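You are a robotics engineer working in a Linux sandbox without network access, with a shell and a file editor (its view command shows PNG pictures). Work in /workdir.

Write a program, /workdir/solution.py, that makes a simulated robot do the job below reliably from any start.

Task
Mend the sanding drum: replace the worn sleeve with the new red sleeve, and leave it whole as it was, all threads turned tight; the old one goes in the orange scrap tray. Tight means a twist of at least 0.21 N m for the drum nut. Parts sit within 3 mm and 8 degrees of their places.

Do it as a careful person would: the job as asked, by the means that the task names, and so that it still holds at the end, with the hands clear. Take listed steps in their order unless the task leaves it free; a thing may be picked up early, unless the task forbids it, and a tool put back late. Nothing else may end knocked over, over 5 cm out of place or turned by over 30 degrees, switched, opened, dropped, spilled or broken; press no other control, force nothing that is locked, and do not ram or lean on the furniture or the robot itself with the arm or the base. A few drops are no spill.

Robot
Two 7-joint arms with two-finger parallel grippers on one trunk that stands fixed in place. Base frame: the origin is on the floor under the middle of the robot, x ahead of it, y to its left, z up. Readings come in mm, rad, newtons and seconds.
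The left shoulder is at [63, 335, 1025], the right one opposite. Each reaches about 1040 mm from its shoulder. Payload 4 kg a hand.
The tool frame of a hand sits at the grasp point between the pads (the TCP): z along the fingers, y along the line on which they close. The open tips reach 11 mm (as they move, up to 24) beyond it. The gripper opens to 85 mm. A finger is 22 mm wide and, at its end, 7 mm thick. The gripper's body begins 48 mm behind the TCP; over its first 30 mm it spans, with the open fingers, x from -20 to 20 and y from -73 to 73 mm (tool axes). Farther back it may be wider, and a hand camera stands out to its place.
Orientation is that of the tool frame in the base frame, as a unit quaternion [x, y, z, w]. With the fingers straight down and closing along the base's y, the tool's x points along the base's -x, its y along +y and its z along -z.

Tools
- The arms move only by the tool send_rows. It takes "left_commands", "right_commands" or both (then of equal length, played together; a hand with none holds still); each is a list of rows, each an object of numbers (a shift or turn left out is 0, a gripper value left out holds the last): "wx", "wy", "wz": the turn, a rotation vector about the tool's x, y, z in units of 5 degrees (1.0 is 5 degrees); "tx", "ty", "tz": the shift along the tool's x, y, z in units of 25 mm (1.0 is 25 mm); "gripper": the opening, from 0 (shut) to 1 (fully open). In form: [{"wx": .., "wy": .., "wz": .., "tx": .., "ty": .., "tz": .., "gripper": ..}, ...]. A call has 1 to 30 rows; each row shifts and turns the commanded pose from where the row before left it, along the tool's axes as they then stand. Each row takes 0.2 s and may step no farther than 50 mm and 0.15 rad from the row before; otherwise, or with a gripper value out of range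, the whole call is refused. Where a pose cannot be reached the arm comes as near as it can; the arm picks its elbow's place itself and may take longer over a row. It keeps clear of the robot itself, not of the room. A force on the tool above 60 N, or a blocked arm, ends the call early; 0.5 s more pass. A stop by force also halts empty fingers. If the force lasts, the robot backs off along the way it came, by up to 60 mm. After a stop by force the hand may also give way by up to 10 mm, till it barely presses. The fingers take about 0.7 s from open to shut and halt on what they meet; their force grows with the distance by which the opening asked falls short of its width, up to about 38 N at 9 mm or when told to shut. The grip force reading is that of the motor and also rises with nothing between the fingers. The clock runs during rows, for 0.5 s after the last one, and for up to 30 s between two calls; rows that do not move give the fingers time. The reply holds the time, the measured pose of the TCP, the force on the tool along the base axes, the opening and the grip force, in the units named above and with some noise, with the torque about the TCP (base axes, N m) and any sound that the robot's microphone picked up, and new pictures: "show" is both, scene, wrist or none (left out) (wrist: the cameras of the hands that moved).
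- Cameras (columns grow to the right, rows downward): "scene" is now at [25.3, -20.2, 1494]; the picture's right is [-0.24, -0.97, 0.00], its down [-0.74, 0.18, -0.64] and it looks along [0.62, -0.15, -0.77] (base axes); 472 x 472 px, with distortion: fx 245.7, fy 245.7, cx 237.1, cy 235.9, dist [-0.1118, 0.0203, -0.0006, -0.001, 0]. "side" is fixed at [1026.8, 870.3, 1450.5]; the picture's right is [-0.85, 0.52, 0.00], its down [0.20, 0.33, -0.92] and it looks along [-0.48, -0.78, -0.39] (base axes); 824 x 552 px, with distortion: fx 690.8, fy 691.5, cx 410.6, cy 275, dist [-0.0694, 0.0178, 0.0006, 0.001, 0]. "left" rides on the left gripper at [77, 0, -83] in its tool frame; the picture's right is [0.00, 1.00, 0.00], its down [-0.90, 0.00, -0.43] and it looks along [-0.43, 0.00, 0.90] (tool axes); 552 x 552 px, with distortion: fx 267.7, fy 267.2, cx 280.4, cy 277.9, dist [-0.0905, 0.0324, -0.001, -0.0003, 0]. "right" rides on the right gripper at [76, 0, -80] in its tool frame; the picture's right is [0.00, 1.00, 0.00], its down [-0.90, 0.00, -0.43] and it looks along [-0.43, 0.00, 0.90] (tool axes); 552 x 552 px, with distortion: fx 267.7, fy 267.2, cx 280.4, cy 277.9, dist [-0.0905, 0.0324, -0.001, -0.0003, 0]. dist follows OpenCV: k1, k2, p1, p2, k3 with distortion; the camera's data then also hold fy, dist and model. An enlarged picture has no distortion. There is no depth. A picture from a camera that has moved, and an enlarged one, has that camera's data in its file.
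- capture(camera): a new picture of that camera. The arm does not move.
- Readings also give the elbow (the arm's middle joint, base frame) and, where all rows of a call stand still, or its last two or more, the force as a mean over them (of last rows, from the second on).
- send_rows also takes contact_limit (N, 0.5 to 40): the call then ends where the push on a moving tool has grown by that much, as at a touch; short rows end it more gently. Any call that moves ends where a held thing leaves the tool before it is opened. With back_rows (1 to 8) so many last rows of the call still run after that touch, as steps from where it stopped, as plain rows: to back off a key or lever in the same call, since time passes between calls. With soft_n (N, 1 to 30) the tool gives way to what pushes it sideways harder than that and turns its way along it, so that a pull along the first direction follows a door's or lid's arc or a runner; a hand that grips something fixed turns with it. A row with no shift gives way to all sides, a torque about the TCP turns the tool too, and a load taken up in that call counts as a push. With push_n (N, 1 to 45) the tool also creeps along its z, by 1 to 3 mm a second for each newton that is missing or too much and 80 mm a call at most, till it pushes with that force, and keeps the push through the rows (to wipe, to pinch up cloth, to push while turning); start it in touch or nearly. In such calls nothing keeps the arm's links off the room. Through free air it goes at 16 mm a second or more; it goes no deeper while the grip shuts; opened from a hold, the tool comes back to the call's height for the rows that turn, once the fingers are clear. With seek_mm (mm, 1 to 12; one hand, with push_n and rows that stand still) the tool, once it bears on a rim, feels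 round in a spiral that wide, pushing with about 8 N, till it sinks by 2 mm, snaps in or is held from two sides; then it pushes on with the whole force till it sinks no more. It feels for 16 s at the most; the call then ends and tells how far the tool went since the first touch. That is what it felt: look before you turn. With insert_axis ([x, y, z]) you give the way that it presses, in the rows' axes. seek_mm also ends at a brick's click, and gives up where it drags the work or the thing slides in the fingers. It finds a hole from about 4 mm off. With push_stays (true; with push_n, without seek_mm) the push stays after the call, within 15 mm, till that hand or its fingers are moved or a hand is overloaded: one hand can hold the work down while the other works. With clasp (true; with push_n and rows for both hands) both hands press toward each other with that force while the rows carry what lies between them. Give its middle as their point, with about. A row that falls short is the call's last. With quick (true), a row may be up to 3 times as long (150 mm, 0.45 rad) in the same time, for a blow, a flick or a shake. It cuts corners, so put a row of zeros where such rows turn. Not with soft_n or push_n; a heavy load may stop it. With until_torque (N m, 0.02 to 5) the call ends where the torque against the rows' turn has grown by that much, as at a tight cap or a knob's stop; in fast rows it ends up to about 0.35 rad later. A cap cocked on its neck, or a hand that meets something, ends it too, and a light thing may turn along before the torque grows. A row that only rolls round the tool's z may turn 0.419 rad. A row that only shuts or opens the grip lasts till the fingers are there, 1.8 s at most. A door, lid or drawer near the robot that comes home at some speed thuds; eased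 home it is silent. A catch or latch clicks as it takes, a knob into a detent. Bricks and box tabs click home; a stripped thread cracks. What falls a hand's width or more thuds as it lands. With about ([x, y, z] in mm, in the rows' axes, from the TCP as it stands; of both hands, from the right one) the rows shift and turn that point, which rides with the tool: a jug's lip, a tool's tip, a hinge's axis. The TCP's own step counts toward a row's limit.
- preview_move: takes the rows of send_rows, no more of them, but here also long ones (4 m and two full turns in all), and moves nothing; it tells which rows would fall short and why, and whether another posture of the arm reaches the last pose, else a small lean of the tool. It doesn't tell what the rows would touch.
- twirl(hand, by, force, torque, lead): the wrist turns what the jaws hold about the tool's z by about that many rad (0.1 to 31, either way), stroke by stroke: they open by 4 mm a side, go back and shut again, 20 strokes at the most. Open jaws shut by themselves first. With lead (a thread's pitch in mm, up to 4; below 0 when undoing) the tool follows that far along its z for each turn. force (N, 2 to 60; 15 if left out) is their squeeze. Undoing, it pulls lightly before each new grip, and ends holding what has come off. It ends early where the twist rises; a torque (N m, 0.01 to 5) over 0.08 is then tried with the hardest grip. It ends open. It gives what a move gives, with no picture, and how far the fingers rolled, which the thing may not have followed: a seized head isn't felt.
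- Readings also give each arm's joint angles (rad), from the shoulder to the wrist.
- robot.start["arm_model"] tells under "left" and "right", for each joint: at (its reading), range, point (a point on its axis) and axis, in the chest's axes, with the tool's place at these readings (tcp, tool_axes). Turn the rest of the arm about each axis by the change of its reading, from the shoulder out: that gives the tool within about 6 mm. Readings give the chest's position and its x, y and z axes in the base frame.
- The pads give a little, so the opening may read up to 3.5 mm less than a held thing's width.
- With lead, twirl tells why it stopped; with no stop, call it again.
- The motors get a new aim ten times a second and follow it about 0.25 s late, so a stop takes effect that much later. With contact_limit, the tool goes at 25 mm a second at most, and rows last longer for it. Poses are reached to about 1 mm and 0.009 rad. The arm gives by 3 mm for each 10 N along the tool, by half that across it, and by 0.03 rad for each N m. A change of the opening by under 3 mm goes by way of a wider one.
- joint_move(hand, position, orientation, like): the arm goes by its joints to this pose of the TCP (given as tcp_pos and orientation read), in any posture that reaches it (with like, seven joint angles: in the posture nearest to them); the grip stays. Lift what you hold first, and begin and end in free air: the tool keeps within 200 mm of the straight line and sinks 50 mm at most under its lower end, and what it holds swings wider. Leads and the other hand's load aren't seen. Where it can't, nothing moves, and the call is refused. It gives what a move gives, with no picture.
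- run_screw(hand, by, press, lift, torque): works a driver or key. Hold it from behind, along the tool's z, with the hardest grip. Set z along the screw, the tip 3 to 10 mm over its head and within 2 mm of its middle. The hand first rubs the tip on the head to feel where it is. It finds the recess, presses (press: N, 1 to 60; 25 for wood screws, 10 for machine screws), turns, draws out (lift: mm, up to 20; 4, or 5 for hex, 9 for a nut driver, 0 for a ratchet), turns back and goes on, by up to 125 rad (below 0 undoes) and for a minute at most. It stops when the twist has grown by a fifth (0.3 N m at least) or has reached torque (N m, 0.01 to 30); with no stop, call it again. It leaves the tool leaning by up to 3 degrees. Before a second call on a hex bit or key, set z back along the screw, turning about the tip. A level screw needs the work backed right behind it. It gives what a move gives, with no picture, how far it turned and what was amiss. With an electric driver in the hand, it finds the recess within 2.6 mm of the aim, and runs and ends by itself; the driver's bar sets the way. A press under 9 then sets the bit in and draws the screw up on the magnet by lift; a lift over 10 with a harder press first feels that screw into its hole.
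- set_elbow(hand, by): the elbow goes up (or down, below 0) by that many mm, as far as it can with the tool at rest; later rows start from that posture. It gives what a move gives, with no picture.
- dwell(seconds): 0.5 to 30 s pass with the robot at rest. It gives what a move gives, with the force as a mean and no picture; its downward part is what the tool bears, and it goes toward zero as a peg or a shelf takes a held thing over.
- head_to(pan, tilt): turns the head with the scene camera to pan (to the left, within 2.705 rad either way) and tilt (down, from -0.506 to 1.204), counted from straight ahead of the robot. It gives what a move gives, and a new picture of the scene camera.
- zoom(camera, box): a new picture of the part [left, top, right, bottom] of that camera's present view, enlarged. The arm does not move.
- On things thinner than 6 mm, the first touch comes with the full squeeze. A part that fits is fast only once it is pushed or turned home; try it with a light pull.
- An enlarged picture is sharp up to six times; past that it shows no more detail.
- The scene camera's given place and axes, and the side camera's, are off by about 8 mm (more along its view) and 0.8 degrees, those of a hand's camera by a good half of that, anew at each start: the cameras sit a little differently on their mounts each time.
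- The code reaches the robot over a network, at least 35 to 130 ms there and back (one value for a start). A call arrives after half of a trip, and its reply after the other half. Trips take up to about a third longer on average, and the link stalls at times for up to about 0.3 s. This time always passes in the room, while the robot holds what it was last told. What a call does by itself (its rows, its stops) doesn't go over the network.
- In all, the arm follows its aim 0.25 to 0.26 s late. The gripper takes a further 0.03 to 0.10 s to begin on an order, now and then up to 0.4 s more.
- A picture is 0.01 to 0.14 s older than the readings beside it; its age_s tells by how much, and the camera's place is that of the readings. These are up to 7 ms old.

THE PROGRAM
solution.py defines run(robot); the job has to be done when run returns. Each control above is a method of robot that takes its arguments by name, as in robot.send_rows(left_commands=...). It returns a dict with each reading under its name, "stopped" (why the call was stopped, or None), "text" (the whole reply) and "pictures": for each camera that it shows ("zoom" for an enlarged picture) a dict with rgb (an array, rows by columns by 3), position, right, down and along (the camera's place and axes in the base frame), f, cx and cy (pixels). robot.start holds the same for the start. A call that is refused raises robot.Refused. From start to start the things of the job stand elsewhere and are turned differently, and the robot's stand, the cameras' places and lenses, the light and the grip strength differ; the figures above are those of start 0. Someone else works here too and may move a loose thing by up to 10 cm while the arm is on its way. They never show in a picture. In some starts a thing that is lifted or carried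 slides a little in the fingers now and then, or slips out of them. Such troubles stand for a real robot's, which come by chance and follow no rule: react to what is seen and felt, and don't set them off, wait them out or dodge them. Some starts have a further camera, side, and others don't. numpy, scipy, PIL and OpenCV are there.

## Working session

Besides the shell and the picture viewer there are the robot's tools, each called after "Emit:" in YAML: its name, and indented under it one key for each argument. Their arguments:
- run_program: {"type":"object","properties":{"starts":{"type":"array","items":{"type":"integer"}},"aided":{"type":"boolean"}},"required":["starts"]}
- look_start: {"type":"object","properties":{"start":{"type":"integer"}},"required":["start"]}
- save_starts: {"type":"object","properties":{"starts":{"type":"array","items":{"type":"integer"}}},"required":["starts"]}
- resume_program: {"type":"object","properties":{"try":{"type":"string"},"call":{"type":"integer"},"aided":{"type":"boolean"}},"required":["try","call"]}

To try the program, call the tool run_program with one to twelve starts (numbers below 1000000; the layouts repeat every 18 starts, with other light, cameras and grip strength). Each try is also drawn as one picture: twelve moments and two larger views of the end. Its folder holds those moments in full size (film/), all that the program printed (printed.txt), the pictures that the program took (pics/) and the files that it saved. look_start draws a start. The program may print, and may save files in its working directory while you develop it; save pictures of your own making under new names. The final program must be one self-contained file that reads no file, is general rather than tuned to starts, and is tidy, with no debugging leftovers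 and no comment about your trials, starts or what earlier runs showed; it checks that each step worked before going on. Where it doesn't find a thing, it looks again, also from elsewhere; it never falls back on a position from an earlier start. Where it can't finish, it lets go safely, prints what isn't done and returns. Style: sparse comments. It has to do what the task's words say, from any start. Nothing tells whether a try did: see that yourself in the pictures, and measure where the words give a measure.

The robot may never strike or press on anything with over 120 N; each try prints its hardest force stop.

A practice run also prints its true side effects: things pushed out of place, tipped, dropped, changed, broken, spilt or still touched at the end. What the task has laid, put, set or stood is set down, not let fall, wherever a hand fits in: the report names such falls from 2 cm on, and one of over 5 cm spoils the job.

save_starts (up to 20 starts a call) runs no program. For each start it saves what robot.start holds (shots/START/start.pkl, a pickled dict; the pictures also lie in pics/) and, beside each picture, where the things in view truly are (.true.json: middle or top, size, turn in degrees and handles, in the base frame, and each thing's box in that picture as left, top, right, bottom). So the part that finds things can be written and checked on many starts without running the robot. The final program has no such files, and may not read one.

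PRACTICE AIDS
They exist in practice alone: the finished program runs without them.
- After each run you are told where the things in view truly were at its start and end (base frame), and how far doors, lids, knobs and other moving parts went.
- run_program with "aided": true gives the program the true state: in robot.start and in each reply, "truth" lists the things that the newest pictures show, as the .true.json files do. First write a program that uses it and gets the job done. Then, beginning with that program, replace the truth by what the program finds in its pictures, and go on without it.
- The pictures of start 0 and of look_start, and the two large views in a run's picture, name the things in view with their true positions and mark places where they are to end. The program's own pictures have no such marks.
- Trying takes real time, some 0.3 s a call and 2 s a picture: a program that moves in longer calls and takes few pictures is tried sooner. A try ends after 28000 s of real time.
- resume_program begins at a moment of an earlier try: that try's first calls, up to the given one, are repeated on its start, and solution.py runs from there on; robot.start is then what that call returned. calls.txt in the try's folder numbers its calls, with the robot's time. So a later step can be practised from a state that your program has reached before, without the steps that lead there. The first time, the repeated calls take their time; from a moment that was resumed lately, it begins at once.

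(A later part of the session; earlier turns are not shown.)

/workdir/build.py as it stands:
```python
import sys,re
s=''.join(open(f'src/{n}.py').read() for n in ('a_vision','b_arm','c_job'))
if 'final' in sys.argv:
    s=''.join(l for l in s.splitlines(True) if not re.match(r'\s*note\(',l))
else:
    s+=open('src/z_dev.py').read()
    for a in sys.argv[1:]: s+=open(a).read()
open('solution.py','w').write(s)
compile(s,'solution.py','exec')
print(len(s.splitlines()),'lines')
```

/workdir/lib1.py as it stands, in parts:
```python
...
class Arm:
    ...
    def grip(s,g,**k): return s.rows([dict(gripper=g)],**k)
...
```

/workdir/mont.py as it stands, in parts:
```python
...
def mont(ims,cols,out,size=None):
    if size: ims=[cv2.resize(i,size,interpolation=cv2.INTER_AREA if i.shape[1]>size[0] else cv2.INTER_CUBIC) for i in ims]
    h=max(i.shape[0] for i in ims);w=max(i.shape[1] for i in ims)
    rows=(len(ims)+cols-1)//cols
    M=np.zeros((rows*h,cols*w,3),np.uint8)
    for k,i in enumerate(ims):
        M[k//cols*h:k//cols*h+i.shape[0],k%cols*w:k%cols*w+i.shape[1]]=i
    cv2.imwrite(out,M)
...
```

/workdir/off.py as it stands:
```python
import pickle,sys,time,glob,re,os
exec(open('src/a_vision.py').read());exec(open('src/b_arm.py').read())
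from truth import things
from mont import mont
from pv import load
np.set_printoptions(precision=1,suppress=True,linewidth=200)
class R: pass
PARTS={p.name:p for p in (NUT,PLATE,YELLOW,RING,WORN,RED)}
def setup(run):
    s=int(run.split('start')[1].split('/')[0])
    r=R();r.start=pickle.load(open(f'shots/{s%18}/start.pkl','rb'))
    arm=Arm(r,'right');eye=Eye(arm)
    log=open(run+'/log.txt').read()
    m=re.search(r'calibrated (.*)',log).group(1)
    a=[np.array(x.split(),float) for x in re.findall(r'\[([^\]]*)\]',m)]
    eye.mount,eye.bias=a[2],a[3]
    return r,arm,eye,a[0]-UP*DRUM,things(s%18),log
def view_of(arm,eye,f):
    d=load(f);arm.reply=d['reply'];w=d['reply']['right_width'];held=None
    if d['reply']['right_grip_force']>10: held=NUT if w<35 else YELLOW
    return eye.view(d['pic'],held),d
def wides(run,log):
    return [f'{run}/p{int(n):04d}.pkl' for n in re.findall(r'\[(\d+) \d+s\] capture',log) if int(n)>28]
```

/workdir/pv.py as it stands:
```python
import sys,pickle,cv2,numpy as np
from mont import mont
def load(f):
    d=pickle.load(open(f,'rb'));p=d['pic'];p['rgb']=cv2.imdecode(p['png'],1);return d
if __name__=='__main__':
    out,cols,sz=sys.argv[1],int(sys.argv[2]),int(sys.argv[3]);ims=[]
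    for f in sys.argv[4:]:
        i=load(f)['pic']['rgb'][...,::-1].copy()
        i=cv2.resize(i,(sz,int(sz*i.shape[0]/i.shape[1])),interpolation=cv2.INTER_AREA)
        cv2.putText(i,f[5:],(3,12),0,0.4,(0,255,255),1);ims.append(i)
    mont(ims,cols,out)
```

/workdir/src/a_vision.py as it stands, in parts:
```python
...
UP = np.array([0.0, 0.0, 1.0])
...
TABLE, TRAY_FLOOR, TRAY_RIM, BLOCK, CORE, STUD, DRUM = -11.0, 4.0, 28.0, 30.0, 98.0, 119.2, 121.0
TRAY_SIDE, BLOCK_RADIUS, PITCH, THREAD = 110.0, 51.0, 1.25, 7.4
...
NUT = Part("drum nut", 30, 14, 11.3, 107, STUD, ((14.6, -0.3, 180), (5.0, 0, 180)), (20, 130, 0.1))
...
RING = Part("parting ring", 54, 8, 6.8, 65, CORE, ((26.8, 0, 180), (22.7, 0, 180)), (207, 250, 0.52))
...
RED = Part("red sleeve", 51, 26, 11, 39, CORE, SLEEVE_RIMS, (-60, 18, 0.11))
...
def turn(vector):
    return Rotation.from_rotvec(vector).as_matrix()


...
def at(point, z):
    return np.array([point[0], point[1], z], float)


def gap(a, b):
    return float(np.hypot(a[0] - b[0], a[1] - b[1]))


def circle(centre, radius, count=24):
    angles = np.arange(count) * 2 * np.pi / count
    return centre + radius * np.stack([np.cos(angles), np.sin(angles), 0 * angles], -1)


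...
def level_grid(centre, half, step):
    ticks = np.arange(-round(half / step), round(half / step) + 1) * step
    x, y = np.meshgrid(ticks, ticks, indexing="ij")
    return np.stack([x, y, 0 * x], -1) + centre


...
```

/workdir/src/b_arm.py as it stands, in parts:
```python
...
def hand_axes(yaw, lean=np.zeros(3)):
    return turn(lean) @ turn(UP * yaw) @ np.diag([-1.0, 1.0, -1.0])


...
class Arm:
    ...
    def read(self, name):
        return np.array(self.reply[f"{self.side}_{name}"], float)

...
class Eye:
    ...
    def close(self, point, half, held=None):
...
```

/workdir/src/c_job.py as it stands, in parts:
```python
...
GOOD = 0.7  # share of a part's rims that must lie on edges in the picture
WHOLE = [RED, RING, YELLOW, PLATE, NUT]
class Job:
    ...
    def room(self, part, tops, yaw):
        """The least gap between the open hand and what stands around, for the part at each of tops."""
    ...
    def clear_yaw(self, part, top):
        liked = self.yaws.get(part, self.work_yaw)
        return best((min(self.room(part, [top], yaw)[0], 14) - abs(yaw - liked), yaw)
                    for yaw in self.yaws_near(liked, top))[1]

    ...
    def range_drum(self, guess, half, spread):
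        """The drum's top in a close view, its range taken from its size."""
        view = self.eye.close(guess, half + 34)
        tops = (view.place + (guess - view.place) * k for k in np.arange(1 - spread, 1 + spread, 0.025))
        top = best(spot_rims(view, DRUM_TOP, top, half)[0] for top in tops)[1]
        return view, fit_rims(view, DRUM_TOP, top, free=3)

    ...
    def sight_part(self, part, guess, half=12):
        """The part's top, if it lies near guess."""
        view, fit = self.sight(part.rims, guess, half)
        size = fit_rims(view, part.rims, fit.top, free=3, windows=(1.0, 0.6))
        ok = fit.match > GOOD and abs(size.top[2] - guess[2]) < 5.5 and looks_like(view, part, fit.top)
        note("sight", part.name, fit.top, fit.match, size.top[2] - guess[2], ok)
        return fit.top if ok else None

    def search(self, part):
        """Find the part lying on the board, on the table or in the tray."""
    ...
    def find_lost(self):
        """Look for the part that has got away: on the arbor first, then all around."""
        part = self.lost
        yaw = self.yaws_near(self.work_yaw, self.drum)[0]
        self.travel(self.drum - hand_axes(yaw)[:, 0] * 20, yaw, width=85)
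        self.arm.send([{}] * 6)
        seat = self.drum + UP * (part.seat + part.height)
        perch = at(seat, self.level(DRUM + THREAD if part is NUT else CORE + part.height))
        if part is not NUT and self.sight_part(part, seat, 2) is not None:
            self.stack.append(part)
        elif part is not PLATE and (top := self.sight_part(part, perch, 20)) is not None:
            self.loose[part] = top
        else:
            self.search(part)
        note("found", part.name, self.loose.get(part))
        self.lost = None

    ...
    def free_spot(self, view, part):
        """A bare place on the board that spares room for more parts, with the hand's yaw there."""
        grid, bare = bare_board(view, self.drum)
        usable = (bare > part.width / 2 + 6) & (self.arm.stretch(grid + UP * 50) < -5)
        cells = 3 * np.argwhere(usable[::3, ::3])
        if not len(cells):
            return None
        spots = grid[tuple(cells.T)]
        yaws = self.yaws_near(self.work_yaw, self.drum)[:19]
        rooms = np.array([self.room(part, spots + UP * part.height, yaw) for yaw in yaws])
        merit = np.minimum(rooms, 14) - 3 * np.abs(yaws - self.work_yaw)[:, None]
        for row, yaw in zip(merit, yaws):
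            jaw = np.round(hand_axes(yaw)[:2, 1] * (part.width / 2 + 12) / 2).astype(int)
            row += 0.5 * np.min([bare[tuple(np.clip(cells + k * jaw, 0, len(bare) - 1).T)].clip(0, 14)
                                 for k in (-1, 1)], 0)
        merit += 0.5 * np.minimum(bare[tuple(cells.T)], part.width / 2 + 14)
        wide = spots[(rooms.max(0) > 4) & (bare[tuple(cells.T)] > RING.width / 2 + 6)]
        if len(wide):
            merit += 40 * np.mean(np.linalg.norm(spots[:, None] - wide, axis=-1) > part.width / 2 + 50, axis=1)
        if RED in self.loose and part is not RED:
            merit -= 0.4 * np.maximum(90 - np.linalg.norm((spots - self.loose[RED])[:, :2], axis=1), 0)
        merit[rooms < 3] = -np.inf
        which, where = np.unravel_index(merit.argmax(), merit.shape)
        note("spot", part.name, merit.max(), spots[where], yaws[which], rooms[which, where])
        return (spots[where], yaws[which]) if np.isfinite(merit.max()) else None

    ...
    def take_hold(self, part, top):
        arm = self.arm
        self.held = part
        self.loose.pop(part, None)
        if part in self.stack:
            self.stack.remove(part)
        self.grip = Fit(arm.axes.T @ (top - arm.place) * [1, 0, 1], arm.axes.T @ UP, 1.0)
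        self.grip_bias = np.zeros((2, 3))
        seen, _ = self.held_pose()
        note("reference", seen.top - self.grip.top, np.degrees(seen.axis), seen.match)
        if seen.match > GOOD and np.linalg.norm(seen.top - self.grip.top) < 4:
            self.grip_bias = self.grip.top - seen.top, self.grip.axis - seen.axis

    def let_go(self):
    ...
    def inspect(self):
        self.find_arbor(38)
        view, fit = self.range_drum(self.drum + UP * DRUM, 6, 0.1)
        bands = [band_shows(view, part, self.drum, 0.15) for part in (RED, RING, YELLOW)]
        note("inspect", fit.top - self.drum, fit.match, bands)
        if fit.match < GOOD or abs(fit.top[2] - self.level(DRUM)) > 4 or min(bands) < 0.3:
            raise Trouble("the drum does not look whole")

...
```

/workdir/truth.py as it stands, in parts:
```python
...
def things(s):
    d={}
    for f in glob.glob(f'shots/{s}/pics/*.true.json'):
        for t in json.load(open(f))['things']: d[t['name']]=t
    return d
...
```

```bash
cd /workdir && python - <<'EOF'
s=open('src/c_job.py').read()
def rep(a,b):
    global s
    assert s.count(a)==1,a
    s=s.replace(a,b)
rep(s[s.index("        seat = self.drum + UP * (part.seat + part.height)\n        perch"):s.index('        note("found"')],
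'''        seat = part.seat + part.height
        perch = (DRUM + THREAD, 2) if part is NUT else (CORE + part.height, 20)
        for height, half in (perch, (seat, 22)) if part is NUT else ((seat, 2), perch):
            top = self.sight_part(part, self.drum + UP * height, half)
            if top is not None:
                break
        if top is None:
            self.search(part)
        elif gap(top, self.drum) < 4 and (height == seat or part is NUT):
            self.stack.append(part)
            self.nut_rise = height - seat
        else:
            self.loose[part] = top
''')
rep('''        if seen.match > GOOD and np.linalg.norm(seen.top - self.grip.top) < 4:
            self.grip_bias = self.grip.top - seen.top, self.grip.axis - seen.axis
''','''        bias = np.array([self.grip.top - seen.top, self.grip.axis - seen.axis])
        self.grip_bias = bias * (seen.match > GOOD and all(np.linalg.norm(bias, axis=1) < [4, 0.06]))
''')
rep('''        self.grip_bias = np.zeros((2, 3))
''','')
rep('''        view, fit = self.range_drum(self.drum + UP * DRUM, 6, 0.1)
''','''        _, fit = self.range_drum(self.drum + UP * DRUM, 6, 0.1)
        view = self.eye.close(self.drum + UP * RING.seat, 55)
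''')
open('src/c_job.py','w').write(s)
EOF
python build.py
cat > t6.py <<'EOF'
exec(open('off.py').read());exec(open('src/c_job.py').read())
note=lambda *a:None
rng=np.random.default_rng(0);ims=[];fails=0
for trial in range(36):
    s=trial%18
    r=R();r.start=pickle.load(open(f'shots/{s}/start.pkl','rb'));T=things(s)
    job=Job(r);job.drum=at(T['drum nut']['centre'],810);B=at(T['drum repair board']['centre'],810);a=np.radians(T['drum repair board']['yaw']);Rb=turn(UP*a)
    job.tray=[at(T['scrap']['top'],838),a];red=at(T['new red sleeve']['centre'],836)
    if trial>=18:
        while 1:
            red=at(B+Rb@[rng.uniform(-170,170),rng.uniform(-75,75),0],836)
            if gap(red,job.drum)>75 and gap(red,job.tray[0])>95: break
    job.loose[RED]=red
    job.yaws_near=lambda y,p:np.radians(sorted(np.arange(-270,31,15),key=abs))
    def bare_board(view,drum):
        g=level_grid(drum,230,2.0);q=(g-B)@Rb;m=(abs(q[...,0])<200)&(abs(q[...,1])<105)
        cam=drum+[-97,0,333]
        for k in np.linspace(0,1,6):
            def up(h): return g+(cam-g)*k*h/333
            m&=np.abs((up(30)-drum)@Rb)[...,:2].max(-1)>36
            m&=np.abs((up(28)-job.tray[0])@Rb)[...,:2].max(-1)>55
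            m&=np.linalg.norm((up(107)-drum)[...,:2],axis=-1)>27
            for p,t in job.loose.items(): m&=np.linalg.norm((up(p.height)-t)[...,:2],axis=-1)>p.width/2
        return g,2*cv2.distanceTransform(np.uint8(m),cv2.DIST_L2,5)
    out=[];img=cv2.cvtColor(np.uint8((bare_board(0,job.drum)[1]>0)*120),cv2.COLOR_GRAY2BGR);t0=time.time()
    for part in WHOLE[:0:-1]:
        f=job.free_spot(None,part);job.stack.remove(part)
        if f is None: out.append('FAIL');fails+=1;continue
        top=f[0]+UP*part.height;out.append(round(job.room(part,[top],f[1])[0]));job.loose[part]=top
        px=lambda p:tuple(((p-job.drum)[1::-1]/2+115).astype(int).tolist())
        cv2.circle(img,px(top),int(part.width/4),(0,255,255),1);A=hand_axes(f[1])
        cv2.line(img,px(top-A[:,1]*(part.width/2+14)),px(top+A[:,1]*(part.width/2+14)),(0,255,0));cv2.line(img,px(top),px(top+A[:,0]*15),(0,0,255))
    job.stack=[]
    print(s,out,'red',round(job.room(RED,[red],job.clear_yaw(RED,red))[0]),round(time.time()-t0,1),end=' | ')
    ims.append(img[10:215,10:220])
mont(ims,7,'v/a.png');print('\nfails',fails)
EOF
python t6.py
```

```text
1252 lines
0 [17, 16, 16, 17] red 94 1.0 | 1 [23, 14, 73, 56] red 27 1.5 | 2 [16, 15, 16, 17] red 37 1.3 | 3 [16, 15, 19, 34] red 21 1.3 | 4 [17, 16, 16, 3] red 45 1.1 | 5 [16, 14, 16, 18] red 93 1.2 | 6 [44, 18, 19, 13] red 44 1.1 | 7 [30, 16, 15, 16] red 15 1.2 | 8 [14, 56, 17, 28] red 7 1.3 | 9 [16, 15, 16, 18] red 91 1.0 | 10 [17, 16, 16, 13] red 69 1.0 | 11 [30, 16, 15, 17] red 59 1.1 | 12 [16, 14, 16, 37] red 17 1.3 | 13 [30, 16, 15, 16] red 68 1.1 | 14 [30, 16, 29, 37] red 21 1.2 | 15 [16, 14, 14, 30] red 19 1.3 | 16 [16, 14, 16, 15] red 19 1.3 | Traceback (most recent call last):
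  File "/workdir/t6.py", line 7, in <module>
    job=Job(r);job.drum=at(T['drum nut']['centre'],810);B=at(T['drum repair board']['centre'],810);a=np.radians(T['drum repair board']['yaw']);Rb=turn(UP*a)
                                                             ~^^^^^^^^^^^^^^^^^^^^^
KeyError: 'drum repair board'
```

View /workdir/v/a.png

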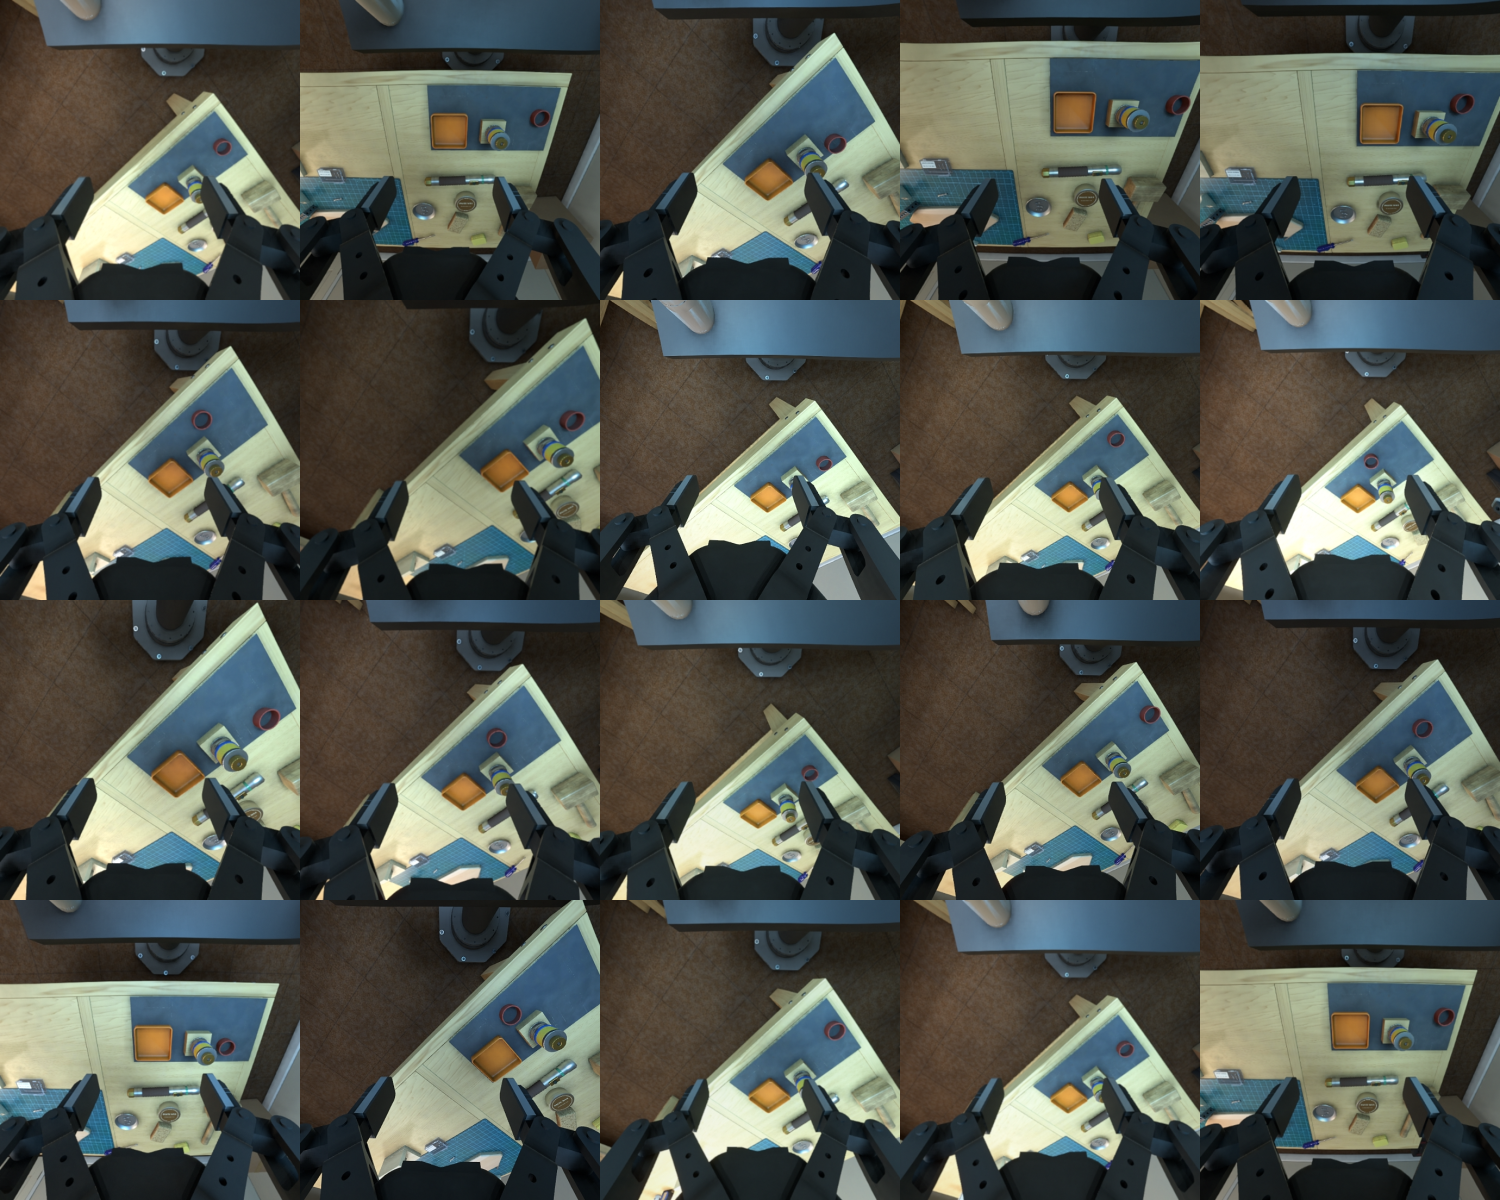

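```bash
cd /workdir && sed -i "s/B=at(T\['drum repair board'\]\['centre'\],810);a=np.radians(T\['drum repair board'\]\['yaw'\]);Rb=turn(UP\*a)/a=np.radians(T['scrap']['yaw']);Rb=turn(UP*a);B=job.drum+Rb@[0,30,0]/" t6.py && python t6.py
```

```text
0 [17, 16, 16, 17] red 94 1.2 | 1 [23, 14, 73, 56] red 27 1.1 | 2 [16, 15, 16, 17] red 37 1.3 | 3 [16, 15, 19, 34] red 21 1.3 | 4 [17, 16, 16, 3] red 45 1.2 | 5 [15, 14, 16, 13] red 93 1.3 | 6 [44, 18, 19, 13] red 44 1.0 | 7 [30, 16, 15, 16] red 15 1.1 | 8 [14, 56, 17, 28] red 7 1.1 | 9 [16, 15, 16, 18] red 91 1.2 | 10 [17, 16, 16, 13] red 69 1.0 | 11 [30, 16, 15, 17] red 59 1.1 | 12 [15, 14, 16, 14] red 17 1.2 | 13 [30, 16, 15, 16] red 68 1.2 | 14 [30, 16, 29, 37] red 21 1.2 | 15 [15, 14, 14, 30] red 19 1.3 | 16 [15, 14, 16, 15] red 19 1.2 | 17 [17, 16, 16, 17] red 33 1.2 | 0 [17, 16, 15, 15] red 37 1.1 | 1 [16, 15, 86, 20] red 17 1.3 | 2 [16, 15, 16, 18] red 21 1.2 | 3 [16, 15, 16, 17] red 34 1.2 | 4 [17, 16, 16, 28] red 15 1.2 | 5 [15, 14, 32, 19] red 32 1.2 | 6 [16, 15, 16, 55] red 15 1.3 | 7 [30, 16, 19, 16] red 99 1.3 | 8 [17, 16, 16, 51] red 19 1.2 | 9 [18, 10, 99, 16] red 21 1.2 | 10 [17, 16, 16, 28] red 63 1.1 | 11 [30, 16, 86, 16] red 21 1.3 | 12 [15, 14, 16, 17] red 19 1.2 | 13 [30, 16, 15, 16] red 37 1.1 | 14 [30, 3, 22, 18] red 13 1.3 | 15 [14, 14, 99, 13] red 21 1.2 | 16 [14, 14, 58, 56] red 35 1.1 | 17 [14, 56, 17, 4] red 17 1.4 | 
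fails 0
```

View /workdir/v/a.png

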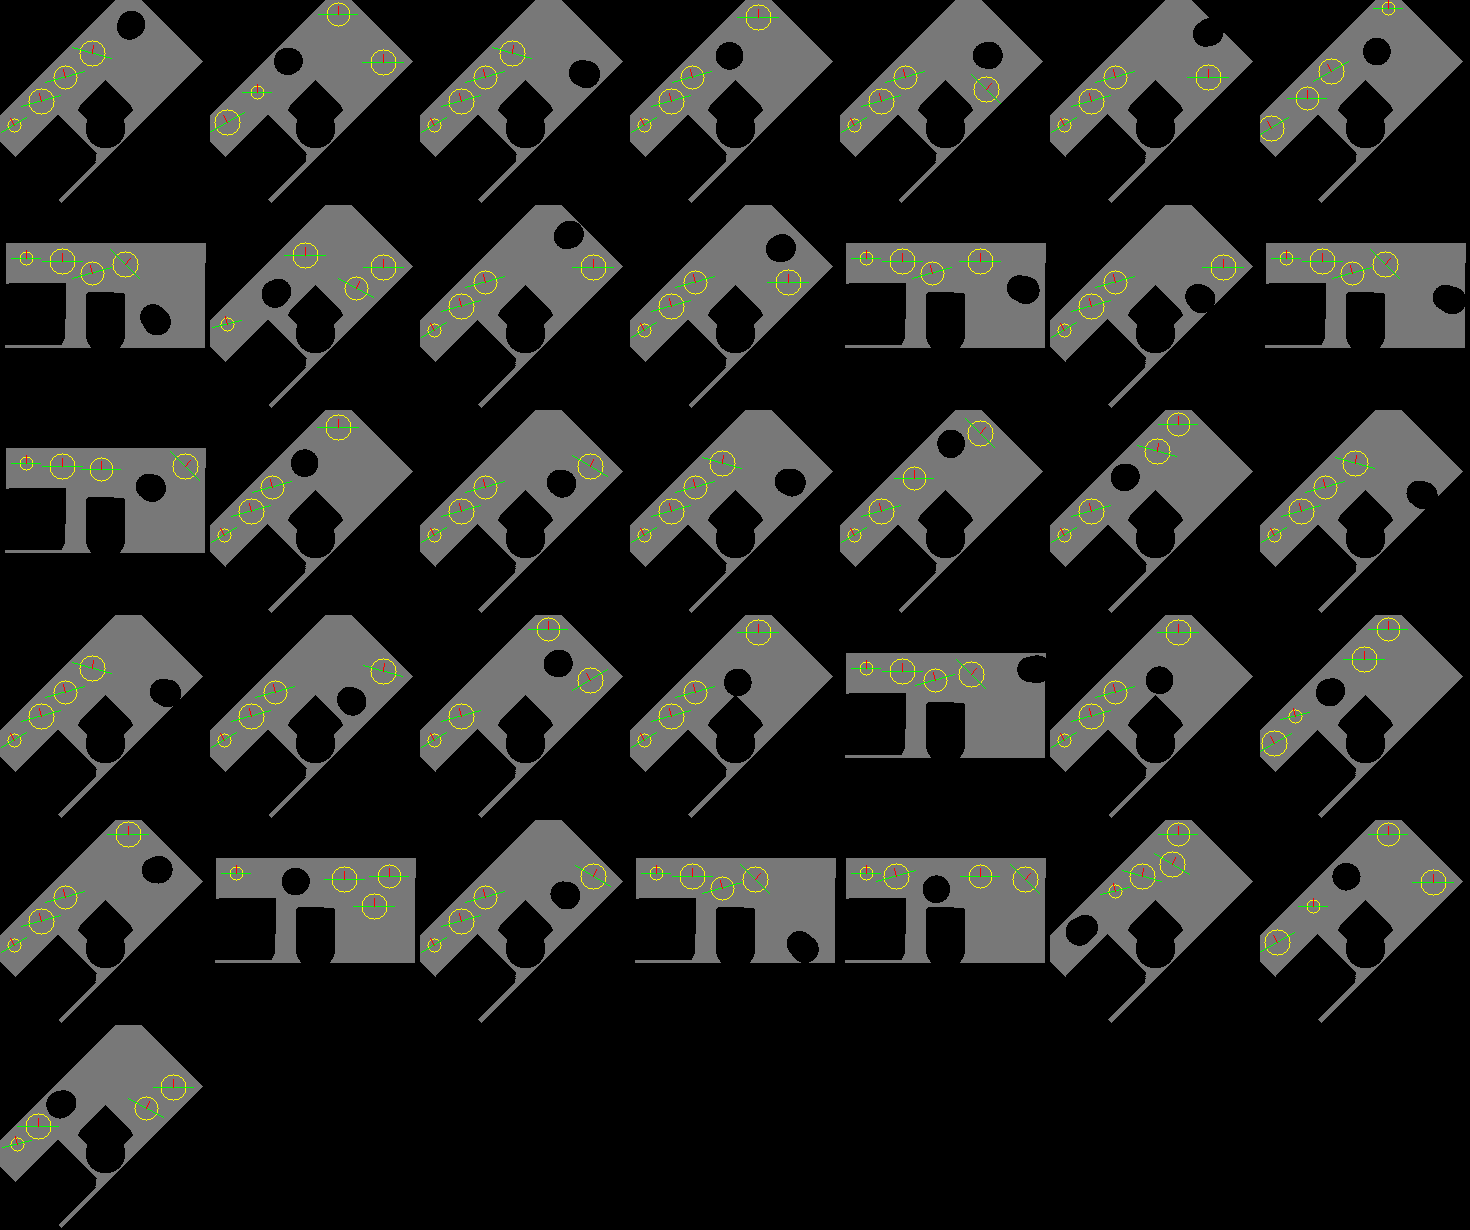

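```bash
cd /workdir && sed -i 's/merit = np.minimum(rooms, 14) - 3/merit = 2.5 * np.minimum(rooms, 14) - 3/' src/c_job.py && python t6.py | tr '|' '\n' | awk '{printf "%s%s%s%s %s;", $2,$3,$4,$5,$7}' ; python build.py
```

```text
[17,16,16,17] 94;[23,14,73,56] 27;[16,15,16,17] 37;[16,15,19,34] 21;[17,16,16,38] 45;[15,14,16,15] 93;[44,18,19,13] 44;[30,16,15,16] 15;[21,56,17,28] 7;[16,15,16,18] 91;[17,16,16,16] 69;[30,16,15,17] 59;[15,14,16,14] 17;[30,16,15,16] 68;[30,16,29,37] 21;[15,14,14,30] 19;[15,14,16,15] 19;[17,16,16,17] 33;[17,16,15,15] 37;[16,15,86,20] 17;[16,15,16,18] 21;[16,15,16,17] 34;[17,16,16,28] 15;[15,14,32,19] 32;[16,15,16,55] 15;[30,16,19,16] 99;[17,16,16,51] 19;[18,14,99,16] 21;[17,16,16,28] 63;[30,16,86,16] 21;[15,14,16,17] 19;[30,16,15,16] 37;[30,15,17,17] 13;[17,14,99,56] 21;[14,14,58,56] 35;[17,56,17,15] 17; ;0 ;1252 lines
```

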